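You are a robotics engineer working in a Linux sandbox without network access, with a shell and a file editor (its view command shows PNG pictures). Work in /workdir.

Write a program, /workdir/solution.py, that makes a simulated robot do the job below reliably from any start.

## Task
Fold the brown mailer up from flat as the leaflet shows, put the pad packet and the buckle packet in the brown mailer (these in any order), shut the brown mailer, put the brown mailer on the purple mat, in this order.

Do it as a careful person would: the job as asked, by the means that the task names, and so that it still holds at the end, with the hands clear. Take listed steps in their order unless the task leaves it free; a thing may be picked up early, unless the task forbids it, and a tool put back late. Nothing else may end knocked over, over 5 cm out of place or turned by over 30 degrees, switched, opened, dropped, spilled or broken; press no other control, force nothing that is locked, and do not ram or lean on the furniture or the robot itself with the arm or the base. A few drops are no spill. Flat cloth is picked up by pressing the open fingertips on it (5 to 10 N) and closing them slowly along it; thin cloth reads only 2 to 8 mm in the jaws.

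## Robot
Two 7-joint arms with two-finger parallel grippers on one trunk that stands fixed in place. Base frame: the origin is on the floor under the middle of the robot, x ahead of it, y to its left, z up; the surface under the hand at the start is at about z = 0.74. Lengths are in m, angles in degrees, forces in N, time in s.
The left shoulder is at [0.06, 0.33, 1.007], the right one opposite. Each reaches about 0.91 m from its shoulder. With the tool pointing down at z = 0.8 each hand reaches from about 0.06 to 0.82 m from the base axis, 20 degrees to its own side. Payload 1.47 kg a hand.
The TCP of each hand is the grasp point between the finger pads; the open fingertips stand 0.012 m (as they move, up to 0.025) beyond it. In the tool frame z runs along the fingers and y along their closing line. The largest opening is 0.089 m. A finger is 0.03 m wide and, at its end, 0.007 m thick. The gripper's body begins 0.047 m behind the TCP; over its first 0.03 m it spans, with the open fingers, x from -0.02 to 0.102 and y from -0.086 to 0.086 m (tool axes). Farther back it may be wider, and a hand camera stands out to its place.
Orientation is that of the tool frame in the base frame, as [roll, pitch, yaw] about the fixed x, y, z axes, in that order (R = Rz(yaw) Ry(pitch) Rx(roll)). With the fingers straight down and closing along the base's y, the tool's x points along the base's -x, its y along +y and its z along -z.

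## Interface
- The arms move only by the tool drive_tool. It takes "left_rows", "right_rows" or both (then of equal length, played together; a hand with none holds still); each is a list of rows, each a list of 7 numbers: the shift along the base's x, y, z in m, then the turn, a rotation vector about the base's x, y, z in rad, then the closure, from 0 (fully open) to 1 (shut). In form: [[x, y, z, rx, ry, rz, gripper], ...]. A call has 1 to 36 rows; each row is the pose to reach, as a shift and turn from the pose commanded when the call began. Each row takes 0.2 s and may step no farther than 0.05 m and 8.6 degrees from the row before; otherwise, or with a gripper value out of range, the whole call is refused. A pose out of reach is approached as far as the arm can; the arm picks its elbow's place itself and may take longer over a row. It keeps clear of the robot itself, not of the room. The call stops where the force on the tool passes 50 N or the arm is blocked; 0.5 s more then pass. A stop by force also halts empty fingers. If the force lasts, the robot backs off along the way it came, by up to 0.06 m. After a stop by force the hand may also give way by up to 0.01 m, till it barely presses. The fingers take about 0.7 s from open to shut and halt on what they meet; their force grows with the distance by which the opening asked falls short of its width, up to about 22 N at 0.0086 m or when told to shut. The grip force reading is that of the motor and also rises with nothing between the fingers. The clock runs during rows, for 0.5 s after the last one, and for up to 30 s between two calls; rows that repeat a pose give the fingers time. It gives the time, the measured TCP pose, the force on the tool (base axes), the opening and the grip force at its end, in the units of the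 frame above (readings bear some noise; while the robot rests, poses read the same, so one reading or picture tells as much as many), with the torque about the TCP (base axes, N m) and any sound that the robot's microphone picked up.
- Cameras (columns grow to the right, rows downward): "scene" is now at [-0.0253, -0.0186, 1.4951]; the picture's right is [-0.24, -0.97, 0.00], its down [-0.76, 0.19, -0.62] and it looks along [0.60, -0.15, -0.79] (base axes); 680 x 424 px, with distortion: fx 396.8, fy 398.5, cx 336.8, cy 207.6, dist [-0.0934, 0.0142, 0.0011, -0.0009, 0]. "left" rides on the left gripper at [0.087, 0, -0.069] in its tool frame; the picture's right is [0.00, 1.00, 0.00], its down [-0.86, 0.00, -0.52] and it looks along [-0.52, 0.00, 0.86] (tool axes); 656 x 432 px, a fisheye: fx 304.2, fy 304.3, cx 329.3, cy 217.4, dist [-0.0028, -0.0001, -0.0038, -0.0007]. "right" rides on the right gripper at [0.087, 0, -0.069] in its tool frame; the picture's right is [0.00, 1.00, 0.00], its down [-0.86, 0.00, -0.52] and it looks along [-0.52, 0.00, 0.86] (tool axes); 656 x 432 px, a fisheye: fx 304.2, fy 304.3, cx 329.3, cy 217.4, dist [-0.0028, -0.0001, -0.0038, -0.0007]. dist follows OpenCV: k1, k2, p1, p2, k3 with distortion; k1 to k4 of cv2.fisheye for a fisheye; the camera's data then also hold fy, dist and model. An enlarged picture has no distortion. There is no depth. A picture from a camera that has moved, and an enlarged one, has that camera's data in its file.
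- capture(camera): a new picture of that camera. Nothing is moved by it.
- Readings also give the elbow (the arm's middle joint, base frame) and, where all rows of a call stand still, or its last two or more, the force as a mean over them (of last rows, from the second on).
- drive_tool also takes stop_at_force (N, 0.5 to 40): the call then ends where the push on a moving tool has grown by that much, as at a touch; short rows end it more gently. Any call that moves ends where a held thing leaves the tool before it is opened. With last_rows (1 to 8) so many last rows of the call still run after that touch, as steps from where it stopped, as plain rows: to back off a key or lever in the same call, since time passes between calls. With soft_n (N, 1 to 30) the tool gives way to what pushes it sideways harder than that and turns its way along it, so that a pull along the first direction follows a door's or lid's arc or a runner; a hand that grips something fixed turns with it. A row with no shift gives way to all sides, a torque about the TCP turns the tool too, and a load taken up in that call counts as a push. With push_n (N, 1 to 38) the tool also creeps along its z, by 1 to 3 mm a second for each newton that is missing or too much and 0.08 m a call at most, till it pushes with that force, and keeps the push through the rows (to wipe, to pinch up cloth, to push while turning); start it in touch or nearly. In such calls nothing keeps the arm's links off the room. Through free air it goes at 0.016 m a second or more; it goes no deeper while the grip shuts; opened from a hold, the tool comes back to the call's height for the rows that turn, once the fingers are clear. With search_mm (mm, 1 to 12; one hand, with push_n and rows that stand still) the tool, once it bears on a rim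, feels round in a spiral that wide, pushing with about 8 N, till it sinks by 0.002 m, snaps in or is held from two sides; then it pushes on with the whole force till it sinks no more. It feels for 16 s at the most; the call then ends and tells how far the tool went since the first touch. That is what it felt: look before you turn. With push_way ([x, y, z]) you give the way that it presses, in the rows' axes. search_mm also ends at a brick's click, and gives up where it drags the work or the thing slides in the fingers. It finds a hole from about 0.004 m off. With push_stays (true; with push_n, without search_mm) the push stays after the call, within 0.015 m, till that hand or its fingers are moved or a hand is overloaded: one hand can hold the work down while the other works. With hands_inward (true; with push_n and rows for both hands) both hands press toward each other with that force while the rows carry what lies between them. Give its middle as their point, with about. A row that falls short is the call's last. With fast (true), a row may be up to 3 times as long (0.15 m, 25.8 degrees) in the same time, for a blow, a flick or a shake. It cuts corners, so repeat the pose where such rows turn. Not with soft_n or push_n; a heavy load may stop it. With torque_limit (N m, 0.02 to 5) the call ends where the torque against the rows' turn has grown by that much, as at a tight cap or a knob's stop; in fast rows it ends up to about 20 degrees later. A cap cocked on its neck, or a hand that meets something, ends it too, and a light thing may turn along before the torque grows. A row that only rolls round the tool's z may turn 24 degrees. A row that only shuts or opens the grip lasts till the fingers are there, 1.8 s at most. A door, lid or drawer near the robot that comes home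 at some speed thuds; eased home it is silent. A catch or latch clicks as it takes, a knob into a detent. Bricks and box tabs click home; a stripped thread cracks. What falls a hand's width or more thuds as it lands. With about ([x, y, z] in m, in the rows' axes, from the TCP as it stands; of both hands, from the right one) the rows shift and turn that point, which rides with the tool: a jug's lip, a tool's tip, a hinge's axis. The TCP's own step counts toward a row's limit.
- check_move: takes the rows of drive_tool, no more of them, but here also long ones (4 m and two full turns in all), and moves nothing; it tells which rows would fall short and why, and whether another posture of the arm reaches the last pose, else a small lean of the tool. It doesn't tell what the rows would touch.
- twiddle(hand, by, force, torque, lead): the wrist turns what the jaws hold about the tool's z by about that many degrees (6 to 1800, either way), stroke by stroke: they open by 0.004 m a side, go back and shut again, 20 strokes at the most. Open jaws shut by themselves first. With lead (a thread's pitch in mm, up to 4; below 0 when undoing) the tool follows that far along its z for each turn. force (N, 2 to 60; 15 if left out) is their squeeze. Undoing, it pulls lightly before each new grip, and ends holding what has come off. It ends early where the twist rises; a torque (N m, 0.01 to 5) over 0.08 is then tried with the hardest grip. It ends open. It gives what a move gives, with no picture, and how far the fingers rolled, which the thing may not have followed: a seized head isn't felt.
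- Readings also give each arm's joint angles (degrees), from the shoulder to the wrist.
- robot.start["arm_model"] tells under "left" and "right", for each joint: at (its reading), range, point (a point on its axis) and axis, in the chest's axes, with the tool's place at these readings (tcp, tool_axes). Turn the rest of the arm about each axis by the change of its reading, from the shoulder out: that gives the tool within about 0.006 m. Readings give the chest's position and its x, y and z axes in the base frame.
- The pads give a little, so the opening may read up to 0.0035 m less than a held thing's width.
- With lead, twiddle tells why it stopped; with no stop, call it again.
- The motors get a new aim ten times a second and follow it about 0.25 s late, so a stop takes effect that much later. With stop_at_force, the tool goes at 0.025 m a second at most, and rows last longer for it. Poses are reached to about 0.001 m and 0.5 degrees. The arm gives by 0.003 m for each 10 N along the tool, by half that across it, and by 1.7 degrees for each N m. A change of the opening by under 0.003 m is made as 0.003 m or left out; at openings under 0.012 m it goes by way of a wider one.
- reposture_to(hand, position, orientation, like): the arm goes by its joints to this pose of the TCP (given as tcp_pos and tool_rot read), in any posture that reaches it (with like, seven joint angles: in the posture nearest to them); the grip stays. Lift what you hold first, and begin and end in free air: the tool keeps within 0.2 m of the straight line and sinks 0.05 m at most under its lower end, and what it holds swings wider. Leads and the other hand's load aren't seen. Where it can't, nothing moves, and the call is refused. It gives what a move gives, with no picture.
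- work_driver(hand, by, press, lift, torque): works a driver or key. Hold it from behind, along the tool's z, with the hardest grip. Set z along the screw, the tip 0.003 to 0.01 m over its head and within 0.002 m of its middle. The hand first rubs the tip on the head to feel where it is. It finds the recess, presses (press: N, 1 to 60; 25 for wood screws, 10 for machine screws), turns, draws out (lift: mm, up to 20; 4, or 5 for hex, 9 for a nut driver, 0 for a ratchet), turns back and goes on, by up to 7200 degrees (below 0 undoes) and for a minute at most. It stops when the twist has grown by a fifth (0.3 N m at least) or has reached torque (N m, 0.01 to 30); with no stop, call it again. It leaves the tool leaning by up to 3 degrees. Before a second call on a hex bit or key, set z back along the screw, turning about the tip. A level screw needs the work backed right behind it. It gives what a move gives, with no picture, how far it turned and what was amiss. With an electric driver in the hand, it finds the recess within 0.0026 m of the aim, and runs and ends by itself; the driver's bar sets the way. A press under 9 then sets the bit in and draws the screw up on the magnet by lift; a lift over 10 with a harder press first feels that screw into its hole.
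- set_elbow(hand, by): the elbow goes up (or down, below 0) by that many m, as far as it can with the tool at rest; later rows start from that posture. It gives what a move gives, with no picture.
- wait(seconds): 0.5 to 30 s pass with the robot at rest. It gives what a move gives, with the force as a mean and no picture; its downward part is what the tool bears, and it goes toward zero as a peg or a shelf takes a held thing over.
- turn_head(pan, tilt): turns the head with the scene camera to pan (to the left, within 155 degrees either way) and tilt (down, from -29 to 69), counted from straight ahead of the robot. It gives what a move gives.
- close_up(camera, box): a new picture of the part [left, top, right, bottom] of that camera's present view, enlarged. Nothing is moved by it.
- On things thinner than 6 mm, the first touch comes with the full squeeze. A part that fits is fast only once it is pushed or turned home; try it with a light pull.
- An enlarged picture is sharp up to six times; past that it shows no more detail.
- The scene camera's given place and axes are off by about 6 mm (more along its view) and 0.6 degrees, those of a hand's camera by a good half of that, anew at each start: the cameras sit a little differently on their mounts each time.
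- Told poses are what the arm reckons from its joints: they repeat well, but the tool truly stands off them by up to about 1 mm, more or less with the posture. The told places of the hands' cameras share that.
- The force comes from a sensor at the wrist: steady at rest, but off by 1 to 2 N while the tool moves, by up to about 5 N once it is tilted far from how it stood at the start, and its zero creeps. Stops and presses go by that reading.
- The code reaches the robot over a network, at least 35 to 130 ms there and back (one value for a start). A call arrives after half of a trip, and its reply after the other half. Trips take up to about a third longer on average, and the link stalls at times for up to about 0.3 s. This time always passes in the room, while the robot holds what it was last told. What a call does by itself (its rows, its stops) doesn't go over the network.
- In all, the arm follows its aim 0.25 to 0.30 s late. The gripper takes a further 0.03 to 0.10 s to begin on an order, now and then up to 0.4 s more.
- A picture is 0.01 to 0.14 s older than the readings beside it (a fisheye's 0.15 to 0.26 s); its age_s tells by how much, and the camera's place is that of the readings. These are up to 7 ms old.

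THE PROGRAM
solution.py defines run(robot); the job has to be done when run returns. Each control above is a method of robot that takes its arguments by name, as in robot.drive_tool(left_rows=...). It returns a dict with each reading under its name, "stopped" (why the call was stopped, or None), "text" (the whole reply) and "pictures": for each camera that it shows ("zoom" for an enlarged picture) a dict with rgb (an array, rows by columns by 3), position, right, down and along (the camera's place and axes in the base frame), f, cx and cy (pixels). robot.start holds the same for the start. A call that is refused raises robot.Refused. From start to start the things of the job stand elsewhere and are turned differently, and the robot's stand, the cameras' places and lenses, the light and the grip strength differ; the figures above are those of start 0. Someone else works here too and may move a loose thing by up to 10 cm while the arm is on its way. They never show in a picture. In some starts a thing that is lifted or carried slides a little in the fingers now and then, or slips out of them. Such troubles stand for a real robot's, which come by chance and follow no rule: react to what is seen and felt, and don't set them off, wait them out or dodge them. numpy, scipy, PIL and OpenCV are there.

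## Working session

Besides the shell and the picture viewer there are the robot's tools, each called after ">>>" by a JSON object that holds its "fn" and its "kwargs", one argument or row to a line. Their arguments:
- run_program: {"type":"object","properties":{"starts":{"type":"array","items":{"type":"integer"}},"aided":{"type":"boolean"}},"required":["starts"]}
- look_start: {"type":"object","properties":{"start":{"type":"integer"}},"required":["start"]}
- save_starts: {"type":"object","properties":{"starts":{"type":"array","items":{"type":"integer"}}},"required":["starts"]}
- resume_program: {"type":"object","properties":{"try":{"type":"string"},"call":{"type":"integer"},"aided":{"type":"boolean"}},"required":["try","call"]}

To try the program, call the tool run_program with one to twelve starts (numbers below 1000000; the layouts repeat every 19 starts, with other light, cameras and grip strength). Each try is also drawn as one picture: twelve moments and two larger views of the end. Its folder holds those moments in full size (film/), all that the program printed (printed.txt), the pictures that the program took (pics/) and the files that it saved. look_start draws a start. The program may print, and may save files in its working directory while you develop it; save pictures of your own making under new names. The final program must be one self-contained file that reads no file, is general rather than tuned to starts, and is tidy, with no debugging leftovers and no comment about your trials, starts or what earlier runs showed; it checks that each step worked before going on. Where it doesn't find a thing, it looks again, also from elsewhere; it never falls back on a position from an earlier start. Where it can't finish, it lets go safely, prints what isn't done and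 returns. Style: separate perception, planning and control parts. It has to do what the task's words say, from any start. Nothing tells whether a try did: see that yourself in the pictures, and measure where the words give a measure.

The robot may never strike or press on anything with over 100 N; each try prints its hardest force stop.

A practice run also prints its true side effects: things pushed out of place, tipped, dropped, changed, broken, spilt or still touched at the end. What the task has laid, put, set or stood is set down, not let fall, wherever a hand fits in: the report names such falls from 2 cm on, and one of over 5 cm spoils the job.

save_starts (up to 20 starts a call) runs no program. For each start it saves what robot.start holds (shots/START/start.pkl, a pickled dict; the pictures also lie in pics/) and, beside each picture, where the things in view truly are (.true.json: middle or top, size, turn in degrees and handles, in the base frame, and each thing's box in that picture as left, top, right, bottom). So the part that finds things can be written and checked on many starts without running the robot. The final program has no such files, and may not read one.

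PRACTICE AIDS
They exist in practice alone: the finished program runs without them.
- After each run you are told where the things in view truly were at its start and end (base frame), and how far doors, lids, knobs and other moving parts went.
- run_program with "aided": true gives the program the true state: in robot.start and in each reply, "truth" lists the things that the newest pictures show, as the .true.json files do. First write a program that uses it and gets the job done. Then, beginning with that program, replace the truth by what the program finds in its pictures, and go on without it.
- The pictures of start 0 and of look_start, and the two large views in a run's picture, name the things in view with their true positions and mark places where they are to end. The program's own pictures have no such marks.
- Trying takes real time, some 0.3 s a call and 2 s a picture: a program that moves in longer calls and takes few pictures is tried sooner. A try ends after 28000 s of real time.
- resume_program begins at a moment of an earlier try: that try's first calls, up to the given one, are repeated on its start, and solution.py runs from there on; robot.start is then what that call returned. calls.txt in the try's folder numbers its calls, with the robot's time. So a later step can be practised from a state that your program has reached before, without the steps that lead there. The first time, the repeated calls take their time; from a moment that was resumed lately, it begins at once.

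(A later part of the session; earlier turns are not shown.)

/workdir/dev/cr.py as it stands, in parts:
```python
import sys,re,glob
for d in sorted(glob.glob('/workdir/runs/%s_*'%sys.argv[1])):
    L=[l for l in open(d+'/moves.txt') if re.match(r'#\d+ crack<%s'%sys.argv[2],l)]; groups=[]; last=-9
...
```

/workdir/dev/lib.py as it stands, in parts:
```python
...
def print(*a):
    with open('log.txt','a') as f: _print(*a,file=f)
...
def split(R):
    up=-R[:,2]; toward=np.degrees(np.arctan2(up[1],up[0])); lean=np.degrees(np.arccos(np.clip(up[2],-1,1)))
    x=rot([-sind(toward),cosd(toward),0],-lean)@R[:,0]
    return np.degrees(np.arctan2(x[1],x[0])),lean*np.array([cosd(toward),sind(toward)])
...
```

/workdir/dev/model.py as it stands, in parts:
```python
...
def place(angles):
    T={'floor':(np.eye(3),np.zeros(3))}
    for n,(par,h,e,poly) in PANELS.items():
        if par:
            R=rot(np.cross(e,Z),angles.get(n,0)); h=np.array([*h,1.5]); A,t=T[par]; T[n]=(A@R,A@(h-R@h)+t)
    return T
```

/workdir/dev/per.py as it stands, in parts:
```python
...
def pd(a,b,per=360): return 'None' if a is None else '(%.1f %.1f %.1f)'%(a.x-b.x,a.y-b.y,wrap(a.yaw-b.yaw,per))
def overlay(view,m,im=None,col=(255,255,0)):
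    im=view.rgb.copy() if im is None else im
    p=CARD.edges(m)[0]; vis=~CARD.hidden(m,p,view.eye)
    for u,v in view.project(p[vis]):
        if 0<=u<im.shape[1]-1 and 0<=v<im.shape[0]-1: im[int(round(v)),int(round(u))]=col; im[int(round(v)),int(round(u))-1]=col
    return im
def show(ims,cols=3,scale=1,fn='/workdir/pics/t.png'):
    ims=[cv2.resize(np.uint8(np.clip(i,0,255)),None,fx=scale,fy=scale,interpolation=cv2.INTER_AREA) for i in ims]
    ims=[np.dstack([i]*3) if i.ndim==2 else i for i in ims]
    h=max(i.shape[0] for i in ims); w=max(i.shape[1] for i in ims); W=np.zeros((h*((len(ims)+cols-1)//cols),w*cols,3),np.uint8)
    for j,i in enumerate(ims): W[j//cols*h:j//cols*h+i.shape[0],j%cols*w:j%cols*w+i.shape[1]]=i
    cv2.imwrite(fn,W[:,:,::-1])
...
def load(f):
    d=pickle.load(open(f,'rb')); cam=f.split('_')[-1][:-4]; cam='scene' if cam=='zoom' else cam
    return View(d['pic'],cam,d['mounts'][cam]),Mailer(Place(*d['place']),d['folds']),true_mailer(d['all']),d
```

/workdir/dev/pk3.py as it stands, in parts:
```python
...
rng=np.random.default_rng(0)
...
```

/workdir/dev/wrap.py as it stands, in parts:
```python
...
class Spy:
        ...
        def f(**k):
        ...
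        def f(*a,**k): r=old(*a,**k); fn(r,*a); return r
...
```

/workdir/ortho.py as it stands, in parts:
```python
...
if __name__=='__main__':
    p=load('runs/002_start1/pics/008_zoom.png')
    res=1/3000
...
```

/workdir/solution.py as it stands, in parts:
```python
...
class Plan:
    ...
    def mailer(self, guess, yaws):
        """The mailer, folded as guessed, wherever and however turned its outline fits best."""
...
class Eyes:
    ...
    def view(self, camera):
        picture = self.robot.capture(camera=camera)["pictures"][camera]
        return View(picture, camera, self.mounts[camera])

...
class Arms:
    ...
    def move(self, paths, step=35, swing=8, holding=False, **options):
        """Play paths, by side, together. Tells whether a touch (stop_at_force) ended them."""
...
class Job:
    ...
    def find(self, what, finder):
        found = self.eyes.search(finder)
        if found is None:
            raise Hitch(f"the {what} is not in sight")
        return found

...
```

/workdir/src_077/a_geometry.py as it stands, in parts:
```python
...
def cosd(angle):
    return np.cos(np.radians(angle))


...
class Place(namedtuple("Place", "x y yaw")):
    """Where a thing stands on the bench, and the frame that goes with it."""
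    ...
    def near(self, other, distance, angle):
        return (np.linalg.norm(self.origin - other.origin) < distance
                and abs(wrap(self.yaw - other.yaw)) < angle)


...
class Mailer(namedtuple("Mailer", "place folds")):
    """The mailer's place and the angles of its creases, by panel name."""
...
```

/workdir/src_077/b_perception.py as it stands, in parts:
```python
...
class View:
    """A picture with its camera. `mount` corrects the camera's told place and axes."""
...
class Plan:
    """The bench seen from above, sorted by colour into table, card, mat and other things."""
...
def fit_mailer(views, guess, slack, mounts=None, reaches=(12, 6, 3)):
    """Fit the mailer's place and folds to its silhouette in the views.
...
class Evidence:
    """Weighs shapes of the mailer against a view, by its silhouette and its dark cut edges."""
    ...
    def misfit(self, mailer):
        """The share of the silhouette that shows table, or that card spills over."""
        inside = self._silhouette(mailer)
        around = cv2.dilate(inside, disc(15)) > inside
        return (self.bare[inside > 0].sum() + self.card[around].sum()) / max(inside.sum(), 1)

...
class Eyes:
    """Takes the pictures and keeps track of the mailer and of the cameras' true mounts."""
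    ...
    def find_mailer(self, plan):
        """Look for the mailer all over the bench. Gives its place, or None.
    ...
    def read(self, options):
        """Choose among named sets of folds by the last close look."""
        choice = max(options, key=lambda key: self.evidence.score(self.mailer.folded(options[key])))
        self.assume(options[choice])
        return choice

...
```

```bash
cd /workdir && cat >> dev/per.py <<'EOF'
def loadpng(f):
    p=json.load(open(f[:-4]+'.json')); p['rgb']=cv2.imread(f)[:,:,::-1].copy(); cam=f.split('_')[-1][:-4]
    return View(p,'scene' if cam=='zoom' else cam,np.zeros(6))
EOF
cat > /tmp/a.py <<'EOF'
exec(open('/workdir/dev/per.py').read())
exec(open('/workdir/src/c_planning.py').read())
ims=[]; E=Eyes(None)
for n in (106,110,116,120):
    v=loadpng(f'/workdir/runs/077_start133/pics/{n}_scene.png'); P=Plan(v); old=E.mailer
    r=E.find_mailer(P); print(n,r,'misfit old %.3f new %.3f'%(Evidence(v,old).misfit(old),Evidence(v,E.mailer).misfit(E.mailer)))
    if n in (110,120):
        for d in ((10,0,0),(0,10,0),(-10,0,0),(0,-10,0),(0,0,5),(20,0,0),(0,20,0),(50,0,0)):
            m=Mailer(Place(*np.add(old.place,d)),old.folds); print('   ',d,'%.3f'%Evidence(v,m).misfit(m),pd(fit_mailer([v],m,{},reaches=(10,5,3))[0].place,old.place),end='')
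        print()
    ims.append(overlay(v,E.mailer)[100:330,150:520])
show(ims[:2],2,2)
EOF
python3 /tmp/a.py
```

```text
106 Place(x=np.float64(-71.144464305307), y=np.float64(517.3602461752295), yaw=np.float64(-90.48868045856565)) misfit old 0.282 new 0.001
110 Place(x=np.float64(-86.23173842210817), y=np.float64(391.15643756321623), yaw=np.float64(4.1254074430889665)) misfit old 0.304 new 0.241
    (10, 0, 0) 0.334 (0.6 -0.7 -0.3)    (0, 10, 0) 0.332 (0.6 -0.6 -0.3)    (-10, 0, 0) 0.332 (0.6 -0.7 -0.3)    (0, -10, 0) 0.303 (0.6 -0.7 -0.3)    (0, 0, 5) 0.343 (0.6 -0.6 -0.3)    (20, 0, 0) 0.406 (0.6 -0.7 -0.3)    (0, 20, 0) 0.377 (0.6 -0.5 -0.3)    (50, 0, 0) 0.611 (50.0 0.0 0.0)
116 Place(x=np.float64(-71.12822953138958), y=np.float64(517.2861642355813), yaw=np.float64(-90.4809253416481)) misfit old 0.172 new 0.001
120 Place(x=np.float64(-86.22785786592489), y=np.float64(390.89910519412473), yaw=np.float64(4.075599233177767)) misfit old 0.306 new 0.242
    (10, 0, 0) 0.336 (0.7 -0.7 -0.3)    (0, 10, 0) 0.335 (0.6 -0.6 -0.3)    (-10, 0, 0) 0.334 (0.6 -0.6 -0.3)    (0, -10, 0) 0.305 (0.6 -0.7 -0.3)    (0, 0, 5) 0.345 (0.6 -0.6 -0.3)    (20, 0, 0) 0.407 (0.7 -0.7 -0.3)    (0, 20, 0) 0.379 (0.6 -0.5 -0.3)    (50, 0, 0) 0.609 (50.0 0.0 0.0)
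```

View /workdir/pics/t.png

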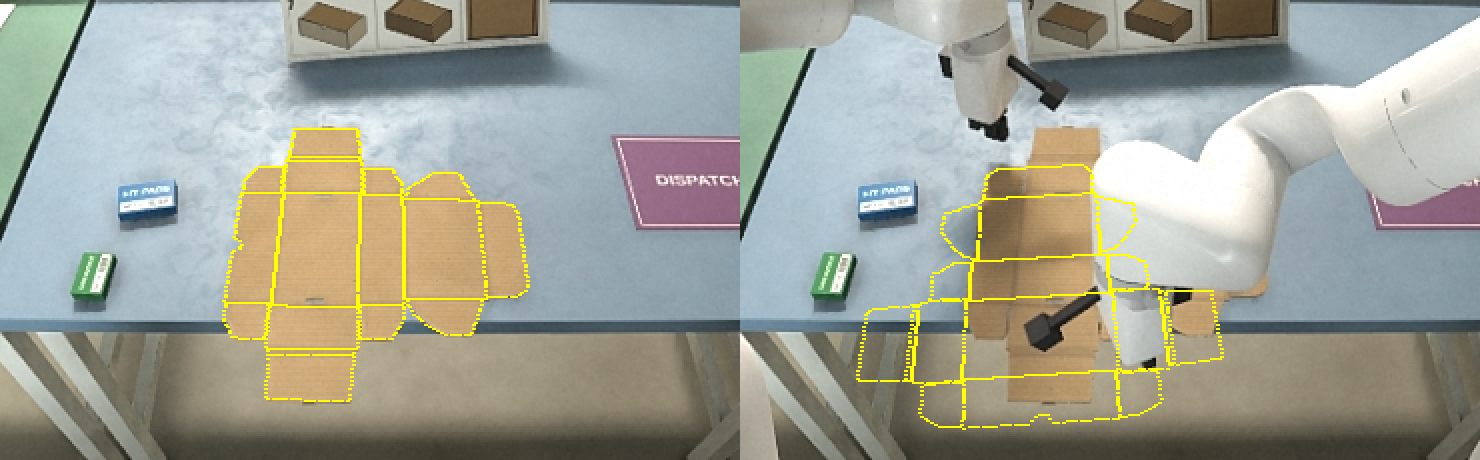

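```bash
cd /workdir && sed -n '/^def match_outline/,/^def fit_packet/p' src/b_perception.py; cat > /tmp/a.py <<'EOF'
exec(open('/workdir/dev/per.py').read())
import re
from multiprocessing import Pool
files=[]
for d in sorted(glob.glob('/workdir/runs/07[0-5]_*')):
    L={int(l.split()[0][1:]):l.split()[1] for l in open(d+'/moves.txt')}
    for f in sorted(glob.glob(d+'/*_scene.pkl')):
        n=int(f.split('/')[-1][:3])
        if L.get(n-1,'').startswith('lay_out') and L.get(n-2,'').startswith('repose<lay_out'): files.append(f)
def one(f):
    v,M,T,d=load(f); rng=np.random.default_rng(len(f)+int(f.split('/')[-1][:3])); out=[]
    for r in (0,15,30,60,100):
        a=rng.uniform(0,360); m=Mailer(Place(M.place.x+r*cosd(a),M.place.y+r*cosd(a-90),M.place.yaw),M.folds)
        ft,seen=fit_mailer([v],m,{},reaches=(10,5,3)); out.append((seen,ft.place.near(m.place,10,4)))
    return out
R=np.array(Pool(2).map(one,files)); print(len(files))
np.set_printoptions(precision=2)
print('unmoved: near',R[:,0,1].mean(),'seen',np.sort(R[:,0,0])[:10])
for k in range(1,5): print('moved',k,'seen where near',np.sort(R[:,k,0]*R[:,k,1])[-8:])
v=loadpng('/workdir/runs/077_start133/pics/110_scene.png'); print(fit_mailer([v],Mailer(Place(-71.1,517.4,-90.5),{}),{},reaches=(10,5,3))[1])
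EOF
python3 /tmp/a.py
```

```text
def match_outline(view, mailer, reach):
    """Pair points of the expected silhouette with card-to-table edges within `reach` pixels.

    Gives the edge points' numbers, the face of the card that each is on, the edges' normals and
    pixels, and how many points were looked for.
    """
    fine = 3
    height, width = view.warmth.shape
    mask = CARD.silhouette(mailer, lambda p: view.project(p) * fine, (height * fine, width * fine))
    point, along, _, normal = CARD.edges(mailer)
    middle = view.project(point)
    tangent = unit(view.project(point + along) - middle + 1e-9)
    lift = view.project(point + HALF_CARD * normal) - middle
    number = np.tile(np.arange(len(point)), 2)
    tangent = np.r_[tangent, -tangent]
    across = tangent[:, ::-1] * (1, -1)
    face = np.sign((lift[number] * across).sum(1))
    pixel = middle[number] + face[:, None] * lift[number]
    probes = sample(mask, (pixel + np.reshape([-4, 1.2, 5], (3, 1, 1)) * across) * fine)
    keep = (probes[0] == 1) & (probes[1:] == 0).all(0)
    keep &= ((pixel > reach + 6) & (pixel < np.array([width, height]) - reach - 6)).all(1)
    number, face, pixel, across, tangent = (a[keep] for a in (number, face, pixel, across, tangent))

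    offsets = np.arange(-reach - 5, reach + 6)
    lines = pixel[:, None] + offsets[:, None] * across[:, None]
    profile = np.mean([sample(view.warmth, lines + k * tangent[:, None]) for k in (-2, 0, 2)], 0)
    fall = -ndimage.gaussian_filter1d(profile, 1, order=1)
    rows, peak = np.arange(len(pixel)), fall[:, 5:-5].argmax(1) + 5
    before, top, after = (fall[rows, peak + k] for k in (-1, 0, 1))
    shift = offsets[peak] + (after - before) / np.maximum(2 * (2 * top - before - after), 1e-6)
    step = np.mean([profile[rows, peak - k] - profile[rows, peak + k] for k in (3, 4, 5)], 0)
    found = (step > 0.75 * CARD_WARMTH) & (top >= np.maximum(before, after))
    pixel = pixel + shift[:, None] * across
    return (number[found], face[found], across[found], pixel[found]), len(found)


def outline_errors(view, edges, match):
    point, _, _, normal = edges
    number, face, across, pixel = match
    on_face = point[number] + HALF_CARD * face[:, None] * normal[number]
    return ((view.project(on_face) - pixel) * across).sum(1)


def fit_mailer(views, guess, slack, mounts=None, reaches=(12, 6, 3)):
    """Fit the mailer's place and folds to its silhouette in the views.

    `slack` tells how far each crease may stray from the guess. Camera `mounts`, if given, are
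    fitted too and updated. Gives the mailer and the share of its outline that was seen.
    """
    names, cameras = list(slack), list(mounts or ())
    prior = np.r_[guess.place, [guess.folds.get(n, 0) for n in names], np.zeros(6 * len(cameras))]
    spread = np.concatenate([(20, 20, 10), list(slack.values()), *map(MOUNT_SPREAD.get, cameras)])
    first_mount = 3 + len(names)
    values = np.concatenate([prior[:first_mount], *(mounts[camera] for camera in cameras)])

    def unpack(values):
        for camera, mount in zip(cameras, values[first_mount:].reshape(-1, 6)):
            mounts[camera] = mount.copy()
        for view in views if cameras else ():
            view.remount(mounts[view.camera])
        return Mailer(Place(*values[:3]), {**guess.folds, **dict(zip(names, values[3:]))})

    def errors(values):
        edges = CARD.edges(unpack(values))
        return np.concatenate([outline_errors(v, edges, m) for v, m in zip(views, matches)])

    def costs(values, tolerance):
        ratio = errors(values) / tolerance
        return np.r_[0.6 * tolerance * np.sign(ratio) * np.sqrt(np.log1p(ratio ** 2)),
                     (values - prior) / spread]

    for reach in reaches:
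        mailer = unpack(values)
        matches, sought = zip(*(match_outline(view, mailer, reach) for view in views))
        values = least_squares(costs, values, args=(reach / 3,), x_scale=spread, max_nfev=8).x
    seen = np.sum(np.abs(errors(values)) < 1.5) / max(sum(sought), 1)
    return unpack(values), seen


def fit_packet(view, name, near, reach=30):
83
unmoved: near 1.0 seen [0.4  0.4  0.44 0.47 0.47 0.48 0.49 0.49 0.5  0.5 ]
moved 1 seen where near [0. 0. 0. 0. 0. 0. 0. 0.]
moved 2 seen where near [0. 0. 0. 0. 0. 0. 0. 0.]
moved 3 seen where near [0.   0.   0.   0.   0.   0.   0.04 0.05]
moved 4 seen where near [0.1  0.1  0.1  0.11 0.11 0.12 0.12 0.13]
0.23
```

```bash
cd /workdir && ./ed <<'EOF'
sub('P','''    def find_packet(self, plan, name):''','''    def is_unmoved(self):
        """Whether as much of the blank as the arms leave in sight lies where it was last seen."""
        fitted, seen = fit_mailer([self.view("scene")], self.mailer, {}, reaches=(10, 5, 3))
        return seen > 0.17 and fitted.place.near(self.mailer.place, 10, 4)

    def find_packet(self, plan, name):''')
sub('J','''        arms, eyes = self.arms, self.eyes
        for tolerance in (12, 20, 20, 20, 25, 30):''','''        arms, eyes = self.arms, self.eyes
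        earlier = None
        for tolerance in (12, 20, 20, 20, 25, 30):''')
sub('J','''            if self.find("blank", eyes.find_mailer).near(start, 10, 4):
                arms.move(paths, step=3)
''','''            if eyes.is_unmoved() or (earlier and earlier.near(start, 5, 2)):
                arms.move(paths, step=3)
            earlier = start
''')
EOF
./mk final; grep -c "" solution.py; for d in runs/077_*; do echo $d $(wc -l < $d/calls.txt) $(cat $d/printed.txt | cut -c1-50); done
cat > dev/inside.py <<'EOF'
# montage: last look into the tray before the lid is shut, per run
import sys,glob,cv2,numpy as np,json
ims=[]
for d in sorted(glob.glob('/workdir/runs/%s_*'%sys.argv[1])):
    P=sorted(glob.glob(d+'/pics/*.png')); k=max([i for i,f in enumerate(P) if f.endswith('left.png')])
    Zs=[f for f in P[k:] if f.endswith('zoom.png')]
    if len(Zs)<11: continue
    im=cv2.imread(Zs[10]); h,w=im.shape[:2]; im=im[h//4:,w//4:3*w//4]; im=np.uint8(255*(im/255)**0.6)
    im=cv2.resize(im,(240,225)); cv2.putText(im,d.split('start')[1],(3,18),0,0.6,(0,0,255),2); ims.append(im)
ims+=[ims[0]*0]*(-len(ims)%6)
cv2.imwrite('/workdir/pics/t.png',np.vstack([np.hstack(ims[i:i+6]) for i in range(0,len(ims),6)]))
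EOF
python3 dev/inside.py 077
```

```text
2124
runs/077_start130 401
runs/077_start131 448
runs/077_start132 428
runs/077_start133 464 Stopped: the blank does not slide. Not done: lay t
runs/077_start134 420
runs/077_start135 413
runs/077_start136 400
runs/077_start137 422
runs/077_start138 408
runs/077_start139 425
runs/077_start140 413
runs/077_start141 484
```

View /workdir/pics/t.png

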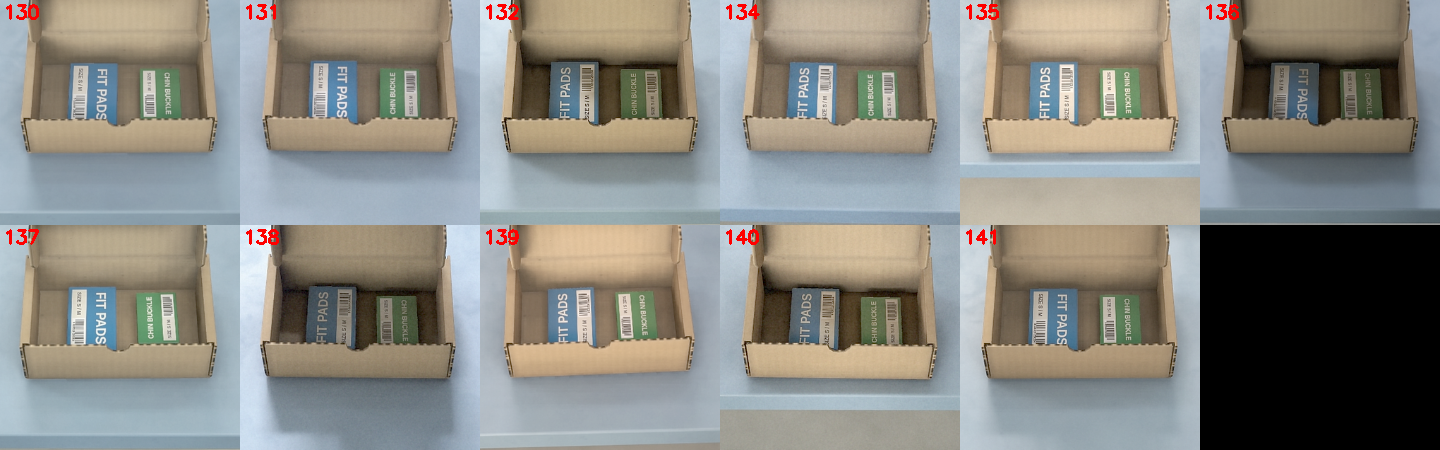

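```bash
cd /workdir
./mk "truth=False,tries=7"
```

```text
(no output)
```

>>> {"fn": "run_program", "kwargs": {
  "starts": [133,142,143,144,145,146,147,148,149,150,151,152],
  "aided": true
}}

```text
start 133: the program ran to its end; ended at 441 s after 239 calls; force stops 0; side effects: none; picture: runs/078_start133/film.png
truly, at the start (base frame, m): brown mailer middle [0.697, -0.086, 0.741], turned 92.0 degrees; pad packet middle [0.518, 0.122, 0.748], turned -80.0 degrees; brown mailer inside top [0.693, -0.086, 0.743], turned 92.0 degrees; buckle packet middle [0.478, 0.209, 0.748], turned -5.0 degrees; purple mat top [0.62, -0.45, 0.742], turned -90.0 degrees; brown mailer right lid wing middle [0.535, 0.006, 0.741], turned to 0.0 degrees (shut 90.0, open 0.0); brown mailer right back ear middle [0.615, 0.019, 0.741], turned to 0.0 degrees (shut 90.0, open 0.0); brown mailer tuck flap middle [0.464, -0.094, 0.741], turned to -0.0 degrees (shut 90.0, open 0.0); brown mailer right inner wall middle [0.691, 0.094, 0.741], turned to -0.0 degrees (shut 90.0, open 0.0); brown mailer lid middle [0.539, -0.091, 0.741], turned to -0.0 degrees (shut 90.0, open 0.0); brown mailer right wall top middle [0.692, 0.063, 0.741], turned to -0.0 degrees (shut 90.0, open 0.0); brown mailer left lid wing middle [0.542, -0.189, 0.741], turned to 0.0 degrees (shut 90.0, open 0.0); brown mailer right outer wall middle [0.693, 0.031, 0.741], turned to -0.0 degrees (shut 90.0, open 0.0); brown mailer back wall middle [0.617, -0.089, 0.741], turned to -0.0 degrees (shut 90.0, open 0.0); brown mailer left back ear middle [0.623, -0.196, 0.741], turned to 0.0 degrees (shut 90.0, open 0.0); brown mailer right front ear middle [0.772, 0.024, 0.741], turned to -0.0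 degrees (shut 90.0, open 0.0)
truly, at the end (base frame, m): brown mailer middle [0.455, -0.003, 0.742], turned -90.0 degrees; pad packet middle [0.593, 0.302, 0.748], turned -80.0 degrees; brown mailer inside top [0.459, -0.003, 0.743], turned -90.0 degrees; buckle packet middle [0.458, 0.347, 0.748], turned -5.0 degrees; purple mat top [0.62, -0.45, 0.742], turned -90.0 degrees; brown mailer right inner wall middle [0.454, -0.182, 0.742], turned to 0.0 degrees (shut 90.0, open 0.0); brown mailer left inner wall middle [0.456, 0.177, 0.742], turned to 0.4 degrees (shut 90.0, open 0.0); brown mailer right front ear middle [0.391, -0.106, 0.768], turned to -30.9 degrees (shut 90.0, open 0.0); brown mailer right wall top middle [0.455, -0.151, 0.742], turned to -0.0 degrees (shut 90.0, open 0.0); brown mailer left front ear middle [0.392, 0.102, 0.768], turned to -30.9 degrees (shut 90.0, open 0.0); brown mailer left wall top middle [0.456, 0.146, 0.742], turned to 0.3 degrees (shut 90.0, open 0.0); brown mailer right outer wall middle [0.455, -0.12, 0.742], turned to 0.1 degrees (shut 90.0, open 0.0); brown mailer left outer wall middle [0.456, 0.114, 0.742], turned to 0.0 degrees (shut 90.0, open 0.0); brown mailer right back ear middle [0.533, -0.11, 0.742], turned to 0.1 degrees (shut 90.0, open 0.0); brown mailer left back ear middle [0.534, 0.104, 0.742], turned to 0.0 degrees (shut 90.0, open 0.0); brown mailer front wall middle [0.404, -0.002, 0.77], turned to 89.4 degrees (shut 90.0, open 0.0)
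truly, parts that move: brown mailer right lid wing turns from 90 (shut) to 0 (open) degrees: 0 at the start, 0 to 0 on the way, 0 at the end; brown mailer right back ear turns from 90 (shut) to 0 (open) degrees: 0 at the start, 0 to 0.1 on the way, 0.1 at the end; brown mailer tuck flap turns from 90 (shut) to 0 (open) degrees: -0 at the start, -0 to -0 on the way, -0 at the end; brown mailer right inner wall turns from 90 (shut) to 0 (open) degrees: -0 at the start, -0 to -0 on the way, 0 at the end; brown mailer lid turns from 90 (shut) to 0 (open) degrees: -0 at the start, -0 to 0.1 on the way, 0 at the end; brown mailer right wall top turns from 90 (shut) to 0 (open) degrees: -0 at the start, -0.2 to 0.5 on the way, -0 at the end; brown mailer left lid wing turns from 90 (shut) to 0 (open) degrees: 0 at the start, 0 to 0.2 on the way, 0.2 at the end; brown mailer right outer wall turns from 90 (shut) to 0 (open) degrees: -0 at the start, -1.5 to 0.1 on the way, 0.1 at the end

start 142: the program ran to its end; ended at 266 s after 137 calls; force stops 1, the hardest at 50 N; side effects: none; picture: runs/078_start142/film.png
truly, at the start (base frame, m): brown mailer middle [0.458, -0.076, 0.741], turned -19.0 degrees; pad packet middle [0.355, 0.307, 0.748], turned 22.0 degrees; brown mailer inside top [0.46, -0.072, 0.743], turned -19.0 degrees; buckle packet middle [0.64, 0.28, 0.748], turned 134.0 degrees; purple mat top [0.47, -0.35, 0.742], turned -90.0 degrees; brown mailer left lid wing middle [0.418, 0.106, 0.741], turned to 0.0 degrees (shut 90.0, open 0.0); brown mailer tuck flap middle [0.535, 0.144, 0.741], turned to -0.0 degrees (shut 90.0, open 0.0); brown mailer lid middle [0.51, 0.074, 0.741], turned to -0.0 degrees (shut 90.0, open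 0.0); brown mailer left back ear middle [0.383, 0.034, 0.741], turned to 0.0 degrees (shut 90.0, open 0.0); brown mailer front wall middle [0.432, -0.151, 0.741], turned to 0.0 degrees (shut 90.0, open 0.0); brown mailer right front ear middle [0.534, -0.186, 0.741], turned to -0.0 degrees (shut 90.0, open 0.0); brown mailer left front ear middle [0.331, -0.115, 0.741], turned to -0.0 degrees (shut 90.0, open 0.0); brown mailer back wall middle [0.485, 0.0, 0.741], turned to -0.0 degrees (shut 90.0, open 0.0); brown mailer right lid wing middle [0.603, 0.042, 0.741], turned to 0.0 degrees (shut 90.0, open 0.0); brown mailer right outer wall middle [0.569, -0.115, 0.741], turned to -0.0 degrees (shut 90.0, open 0.0); brown mailer left outer wall middle [0.348, -0.038, 0.741], turned to -0.0 degrees (shut 90.0, open 0.0)
truly, at the end (base frame, m): brown mailer middle [0.404, 0.0, 0.742], turned -88.0 degrees; pad packet middle [0.355, 0.307, 0.748], turned 22.0 degrees; brown mailer inside top [0.408, 0.0, 0.743], turned -88.0 degrees; buckle packet middle [0.64, 0.28, 0.748], turned 134.0 degrees; purple mat top [0.47, -0.35, 0.742], turned -90.0 degrees; brown mailer left inner wall middle [0.397, 0.179, 0.742], turned to 0.0 degrees (shut 90.0, open 0.0); brown mailer right inner wall middle [0.411, -0.18, 0.742], turned to -0.1 degrees (shut 90.0, open 0.0); brown mailer left wall top middle [0.398, 0.148, 0.742], turned to 0.0 degrees (shut 90.0, open 0.0); brown mailer left front ear middle [0.338, 0.104, 0.767], turned to -10.0 degrees (shut 90.0, open 0.0); brown mailer right front ear middle [0.346, -0.11, 0.767], turned to -8.7 degrees (shut 90.0, open 0.0); brown mailer right wall top middle [0.41, -0.149, 0.742], turned to -0.1 degrees (shut 90.0, open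 0.0); brown mailer left outer wall middle [0.4, 0.117, 0.742], turned to 0.3 degrees (shut 90.0, open 0.0); brown mailer right outer wall middle [0.409, -0.117, 0.742], turned to 0.3 degrees (shut 90.0, open 0.0); brown mailer left back ear middle [0.479, 0.11, 0.741], turned to 0.0 degrees (shut 90.0, open 0.0); brown mailer right back ear middle [0.487, -0.104, 0.742], turned to 0.6 degrees (shut 90.0, open 0.0); brown mailer left lid wing middle [0.559, 0.104, 0.742], turned to 0.0 degrees (shut 90.0, open 0.0)
truly, parts that move: brown mailer left lid wing turns from 90 (shut) to 0 (open) degrees: 0 at the start, 0 to 0 on the way, 0 at the end; brown mailer tuck flap turns from 90 (shut) to 0 (open) degrees: -0 at the start, -0 to -0 on the way, -0 at the end; brown mailer lid turns from 90 (shut) to 0 (open) degrees: -0 at the start, -0.1 to -0 on the way, 0 at the end; brown mailer left back ear turns from 90 (shut) to 0 (open) degrees: 0 at the start, 0 to 0.4 on the way, 0 at the end; brown mailer front wall turns from 90 (shut) to 0 (open) degrees: 0 at the start, 0 to 142.2 on the way, 74.3 at the end; brown mailer right front ear turns from 90 (shut) to 0 (open) degrees: -0 at the start, -19.2 to -0 on the way, -8.7 at the end; brown mailer left front ear turns from 90 (shut) to 0 (open) degrees: -0 at the start, -19.2 to -0 on the way, -10 at the end; brown mailer back wall turns from 90 (shut) to 0 (open) degrees: -0 at the start, -0 to 0.1 on the way, 0 at the end

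start 143: the program ran to its end; ended at 820 s after 407 calls; force stops 0; side effects: none; picture: runs/078_start143/film.png
truly, at the start (base frame, m): brown mailer middle [0.483, 0.019, 0.741], turned -103.0 degrees; pad packet middle [0.728, 0.32, 0.748], turned -75.0 degrees; brown mailer inside top [0.486, 0.018, 0.743], turned -103.0 degrees; buckle packet middle [0.71, 0.427, 0.748], turned -177.0 degrees; purple mat top [0.57, -0.35, 0.742], turned -90.0 degrees; brown mailer right wall top middle [0.449, -0.126, 0.741], turned to -0.0 degrees (shut 90.0, open 0.0); brown mailer right inner wall middle [0.441, -0.156, 0.741], turned to -0.0 degrees (shut 90.0, open 0.0); brown mailer right outer wall middle [0.456, -0.095, 0.741], turned to -0.0 degrees (shut 90.0, open 0.0); brown mailer right front ear middle [0.382, -0.068, 0.741], turned to -0.0 degrees (shut 90.0, open 0.0); brown mailer right back ear middle [0.535, -0.104, 0.741], turned to 0.0 degrees (shut 90.0, open 0.0); lamp box middle [0.46, 0.771, 0.761], turned -3.0 degrees; brown mailer front wall middle [0.405, 0.037, 0.741], turned to 0.0 degrees (shut 90.0, open 0.0); brown mailer right lid wing middle [0.615, -0.113, 0.741], turned to 0.0 degrees (shut 90.0, open 0.0); brown mailer back wall middle [0.561, 0.0, 0.741], turned to -0.0 degrees (shut 90.0, open 0.0); pad box middle [0.46, 0.859, 0.756], turned -2.0 degrees; brown mailer lid middle [0.637, -0.017, 0.741], turned to -0.0 degrees (shut 90.0, open 0.0)
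truly, at the end (base frame, m): brown mailer middle [0.576, -0.349, 0.743], turned -90.0 degrees; pad packet middle [0.581, -0.323, 0.753], turned -179.0 degrees; brown mailer front wall middle [0.524, -0.35, 0.772], turned to 89.3 degrees (shut 90.0, open 0.0); brown mailer tuck flap middle [0.527, -0.35, 0.771], turned to 88.4 degrees (shut 90.0, open 0.0); brown mailer right wall top middle [0.576, -0.435, 0.8], turned to 92.9 degrees (shut 90.0, open 0.0); brown mailer right front ear middle [0.547, -0.435, 0.771], turned to 89.6 degrees (shut 90.0, open 0.0); brown mailer lid middle [0.576, -0.349, 0.798], turned to 91.2 degrees (shut 90.0, open 0.0); brown mailer right lid wing middle [0.577, -0.427, 0.778], turned to 88.9 degrees (shut 90.0, open 0.0); brown mailer right inner wall middle [0.576, -0.431, 0.772], turned to 86.4 degrees (shut 90.0, open 0.0); brown mailer right outer wall middle [0.576, -0.438, 0.772], turned to 89.5 degrees (shut 90.0, open 0.0); brown mailer left wall top middle [0.575, -0.264, 0.8], turned to 92.6 degrees (shut 90.0, open 0.0); brown mailer left front ear middle [0.545, -0.265, 0.771], turned to 89.7 degrees (shut 90.0, open 0.0); brown mailer left lid wing middle [0.576, -0.272, 0.778], turned to 88.9 degrees (shut 90.0, open 0.0); brown mailer left inner wall middle [0.575, -0.268, 0.773], turned to 86.6 degrees (shut 90.0, open 0.0); brown mailer left outer wall middle [0.575, -0.261, 0.772], turned to 89.5 degrees (shut 90.0, open 0.0); brown mailer back wall middle [0.626, -0.349, 0.772], turned to 91.1 degrees (shut 90.0, open 0.0)
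truly, parts that move: brown mailer right wall top turns from 90 (shut) to 0 (open) degrees: -0 at the start, -0 to 94.7 on the way, 92.9 at the end; brown mailer right inner wall turns from 90 (shut) to 0 (open) degrees: -0 at the start, -0 to 109.7 on the way, 86.4 at the end; brown mailer right outer wall turns from 90 (shut) to 0 (open) degrees: -0 at the start, -0 to 90.5 on the way, 89.5 at the end; brown mailer right front ear turns from 90 (shut) to 0 (open) degrees: -0 at the start, -65.9 to 159.2 on the way, 89.6 at the end; brown mailer right back ear turns from 90 (shut) to 0 (open) degrees: 0 at the start, -72.8 to 156.9 on the way, 89.4 at the end; brown mailer front wall turns from 90 (shut) to 0 (open) degrees: 0 at the start, 0 to 157.2 on the way, 89.3 at the end; brown mailer right lid wing turns from 90 (shut) to 0 (open) degrees: 0 at the start, -9.5 to 152.8 on the way, 88.9 at the end; brown mailer back wall turns from 90 (shut) to 0 (open) degrees: -0 at the start, -0 to 161.2 on the way, 91.1 at the end

start 144: the program ran to its end; ended at 869 s after 422 calls; force stops 0; side effects: none; picture: runs/078_start144/film.png
truly, at the start (base frame, m): brown mailer middle [0.52, -0.035, 0.741], turned -118.0 degrees; pad packet middle [0.529, 0.342, 0.748], turned 41.0 degrees; brown mailer inside top [0.523, -0.037, 0.743], turned -118.0 degrees; buckle packet middle [0.42, 0.247, 0.748], turned -129.0 degrees; purple mat top [0.57, -0.35, 0.742], turned -90.0 degrees; brown mailer right inner wall middle [0.436, -0.194, 0.741], turned to -0.0 degrees (shut 90.0, open 0.0); brown mailer right wall top middle [0.45, -0.167, 0.741], turned to -0.0 degrees (shut 90.0, open 0.0); brown mailer right outer wall middle [0.465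, -0.139, 0.741], turned to -0.0 degrees (shut 90.0, open 0.0); brown mailer right front ear middle [0.4, -0.094, 0.741], turned to -0.0 degrees (shut 90.0, open 0.0); brown mailer right back ear middle [0.539, -0.167, 0.741], turned to 0.0 degrees (shut 90.0, open 0.0); brown mailer left front ear middle [0.5, 0.096, 0.741], turned to -0.0 degrees (shut 90.0, open 0.0); brown mailer front wall middle [0.449, 0.002, 0.741], turned to 0.0 degrees (shut 90.0, open 0.0); brown mailer right lid wing middle [0.615, -0.196, 0.741], turned to 0.0 degrees (shut 90.0, open 0.0); brown mailer back wall middle [0.591, -0.073, 0.741], turned to -0.0 degrees (shut 90.0, open 0.0); brown mailer left inner wall middle [0.604, 0.124, 0.741], turned to -0.0 degrees (shut 90.0, open 0.0); brown mailer left wall top middle [0.589, 0.096, 0.741], turned to -0.0 degrees (shut 90.0, open 0.0)
truly, at the end (base frame, m): brown mailer middle [0.573, -0.351, 0.743], turned -89.0 degrees; pad packet middle [0.575, -0.324, 0.753], turned 1.0 degrees; brown mailer front wall middle [0.521, -0.351, 0.772], turned to 89.3 degrees (shut 90.0, open 0.0); brown mailer tuck flap middle [0.524, -0.351, 0.771], turned to 88.3 degrees (shut 90.0, open 0.0); brown mailer right wall top middle [0.574, -0.436, 0.8], turned to 92.5 degrees (shut 90.0, open 0.0); brown mailer right front ear middle [0.544, -0.436, 0.771], turned to 89.5 degrees (shut 90.0, open 0.0); brown mailer lid middle [0.573, -0.351, 0.798], turned to 91.2 degrees (shut 90.0, open 0.0); brown mailer right lid wing middle [0.574, -0.428, 0.778], turned to 88.9 degrees (shut 90.0, open 0.0); brown mailer right inner wall middle [0.574, -0.432, 0.773], turned to 86.8 degrees (shut 90.0, open 0.0); brown mailer right outer wall middle [0.574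, -0.439, 0.772], turned to 89.5 degrees (shut 90.0, open 0.0); brown mailer left wall top middle [0.572, -0.265, 0.8], turned to 92.7 degrees (shut 90.0, open 0.0); brown mailer left front ear middle [0.542, -0.266, 0.771], turned to 89.6 degrees (shut 90.0, open 0.0); brown mailer left lid wing middle [0.573, -0.273, 0.778], turned to 88.9 degrees (shut 90.0, open 0.0); brown mailer left inner wall middle [0.572, -0.269, 0.773], turned to 86.6 degrees (shut 90.0, open 0.0); brown mailer left outer wall middle [0.572, -0.262, 0.772], turned to 89.5 degrees (shut 90.0, open 0.0); brown mailer back wall middle [0.624, -0.35, 0.772], turned to 91.1 degrees (shut 90.0, open 0.0)
truly, parts that move: brown mailer right inner wall turns from 90 (shut) to 0 (open) degrees: -0 at the start, -0 to 109.7 on the way, 86.8 at the end; brown mailer right wall top turns from 90 (shut) to 0 (open) degrees: -0 at the start, -0 to 94.1 on the way, 92.5 at the end; brown mailer right outer wall turns from 90 (shut) to 0 (open) degrees: -0 at the start, -0 to 90.4 on the way, 89.5 at the end; brown mailer right front ear turns from 90 (shut) to 0 (open) degrees: -0 at the start, -60.7 to 159.2 on the way, 89.5 at the end; brown mailer right back ear turns from 90 (shut) to 0 (open) degrees: 0 at the start, -67.9 to 155.6 on the way, 89.4 at the end; brown mailer left front ear turns from 90 (shut) to 0 (open) degrees: -0 at the start, -60.7 to 160.6 on the way, 89.6 at the end; brown mailer front wall turns from 90 (shut) to 0 (open) degrees: 0 at the start, -0.1 to 155.6 on the way, 89.3 at the end; brown mailer right lid wing turns from 90 (shut) to 0 (open) degrees: 0 at the start, -12.4 to 153.1 on the way, 88.9 at the end

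start 145: the program ran to its end; ended at 865 s after 413 calls; force stops 0; side effects: none; picture: runs/078_start145/film.png
truly, at the start (base frame, m): brown mailer middle [0.617, 0.097, 0.741], turned -151.0 degrees; pad packet middle [0.526, 0.332, 0.748], turned 158.0 degrees; brown mailer inside top [0.619, 0.093, 0.743], turned -151.0 degrees; buckle packet middle [0.775, 0.319, 0.748], turned -137.0 degrees; purple mat top [0.62, -0.4, 0.742], turned -90.0 degrees; brown mailer right inner wall middle [0.46, 0.009, 0.741], turned to -0.0 degrees (shut 90.0, open 0.0); brown mailer right back ear middle [0.562, -0.024, 0.741], turned to 0.0 degrees (shut 90.0, open 0.0); brown mailer right wall top middle [0.487, 0.024, 0.741], turned to -0.0 degrees (shut 90.0, open 0.0); brown mailer right lid wing middle [0.61, -0.089, 0.741], turned to 0.0 degrees (shut 90.0, open 0.0); brown mailer right outer wall middle [0.515, 0.04, 0.741], turned to -0.0 degrees (shut 90.0, open 0.0); lamp box middle [0.51, 0.721, 0.761], turned -3.0 degrees; brown mailer right front ear middle [0.485, 0.113, 0.741], turned to -0.0 degrees (shut 90.0, open 0.0); brown mailer lid middle [0.695, -0.041, 0.741], turned to -0.0 degrees (shut 90.0, open 0.0); pad box middle [0.51, 0.809, 0.756], turned -2.0 degrees; brown mailer back wall middle [0.656, 0.027, 0.741], turned to -0.0 degrees (shut 90.0, open 0.0); brown mailer tuck flap middle [0.731, -0.106, 0.741], turned to -0.0 degrees (shut 90.0, open 0.0)
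truly, at the end (base frame, m): brown mailer middle [0.621, -0.399, 0.743], turned -89.0 degrees; pad packet middle [0.624, -0.374, 0.753], turned 2.0 degrees; brown mailer front wall middle [0.569, -0.4, 0.772], turned to 89.3 degrees (shut 90.0, open 0.0); brown mailer tuck flap middle [0.572, -0.4, 0.771], turned to 88.4 degrees (shut 90.0, open 0.0); brown mailer lid middle [0.621, -0.399, 0.798], turned to 91.2 degrees (shut 90.0, open 0.0); brown mailer right wall top middle [0.623, -0.484, 0.8], turned to 90.8 degrees (shut 90.0, open 0.0); brown mailer left front ear middle [0.59, -0.314, 0.771], turned to 89.7 degrees (shut 90.0, open 0.0); brown mailer left wall top middle [0.619, -0.314, 0.8], turned to 92.6 degrees (shut 90.0, open 0.0); brown mailer right lid wing middle [0.623, -0.476, 0.778], turned to 88.9 degrees (shut 90.0, open 0.0); brown mailer right inner wall middle [0.622, -0.48, 0.773], turned to 88.5 degrees (shut 90.0, open 0.0); brown mailer right outer wall middle [0.623, -0.487, 0.772], turned to 89.5 degrees (shut 90.0, open 0.0); brown mailer left lid wing middle [0.621, -0.321, 0.778], turned to 89.3 degrees (shut 90.0, open 0.0); brown mailer left inner wall middle [0.62, -0.317, 0.773], turned to 86.6 degrees (shut 90.0, open 0.0); brown mailer left outer wall middle [0.619, -0.31, 0.772], turned to 89.5 degrees (shut 90.0, open 0.0); brown mailer back wall middle [0.672, -0.398, 0.772], turned to 91.1 degrees (shut 90.0, open 0.0); lamp box middle [0.51, 0.721, 0.761], turned -3.0 degrees
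truly, parts that move: brown mailer right inner wall turns from 90 (shut) to 0 (open) degrees: -0 at the start, -0 to 109.3 on the way, 88.5 at the end; brown mailer right back ear turns from 90 (shut) to 0 (open) degrees: 0 at the start, -70.4 to 152.6 on the way, 89.4 at the end; brown mailer right wall top turns from 90 (shut) to 0 (open) degrees: -0 at the start, -0 to 94.3 on the way, 90.8 at the end; brown mailer right lid wing turns from 90 (shut) to 0 (open) degrees: 0 at the start, -9.2 to 151.3 on the way, 88.9 at the end; brown mailer right outer wall turns from 90 (shut) to 0 (open) degrees: -0 at the start, -0 to 90.5 on the way, 89.5 at the end; brown mailer right front ear turns from 90 (shut) to 0 (open) degrees: -0 at the start, -60 to 160.9 on the way, 89.6 at the end; brown mailer lid turns from 90 (shut) to 0 (open) degrees: -0 at the start, -12.3 to 91.3 on the way, 91.2 at the end; brown mailer back wall turns from 90 (shut) to 0 (open) degrees: -0 at the start, -0 to 160.6 on the way, 91.1 at the end

start 146: the program ran to its end; ended at 853 s after 423 calls; force stops 0; side effects: none; picture: runs/078_start146/film.png
truly, at the start (base frame, m): brown mailer middle [0.478, -0.043, 0.741], turned -170.0 degrees; pad packet middle [0.414, 0.206, 0.748], turned -100.0 degrees; brown mailer inside top [0.479, -0.047, 0.743], turned -170.0 degrees; buckle packet middle [0.575, 0.192, 0.748], turned -61.0 degrees; purple mat top [0.52, -0.45, 0.742], turned -90.0 degrees; brown mailer right lid wing middle [0.409, -0.216, 0.741], turned to 0.0 degrees (shut 90.0, open 0.0); brown mailer right back ear middle [0.386, -0.139, 0.741], turned to 0.0 degrees (shut 90.0, open 0.0); brown mailer lid middle [0.505, -0.199, 0.741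], turned to -0.0 degrees (shut 90.0, open 0.0); brown mailer back wall middle [0.492, -0.122, 0.741], turned to -0.0 degrees (shut 90.0, open 0.0); brown mailer front wall middle [0.465, 0.036, 0.741], turned to 0.0 degrees (shut 90.0, open 0.0); brown mailer right outer wall middle [0.363, -0.063, 0.741], turned to -0.0 degrees (shut 90.0, open 0.0); brown mailer tuck flap middle [0.518, -0.273, 0.741], turned to -0.0 degrees (shut 90.0, open 0.0); brown mailer right wall top middle [0.332, -0.068, 0.741], turned to -0.0 degrees (shut 90.0, open 0.0); brown mailer right front ear middle [0.359, 0.016, 0.741], turned to -0.0 degrees (shut 90.0, open 0.0); brown mailer right inner wall middle [0.301, -0.073, 0.741], turned to -0.0 degrees (shut 90.0, open 0.0); brown mailer left lid wing middle [0.602, -0.183, 0.741], turned to 0.0 degrees (shut 90.0, open 0.0)
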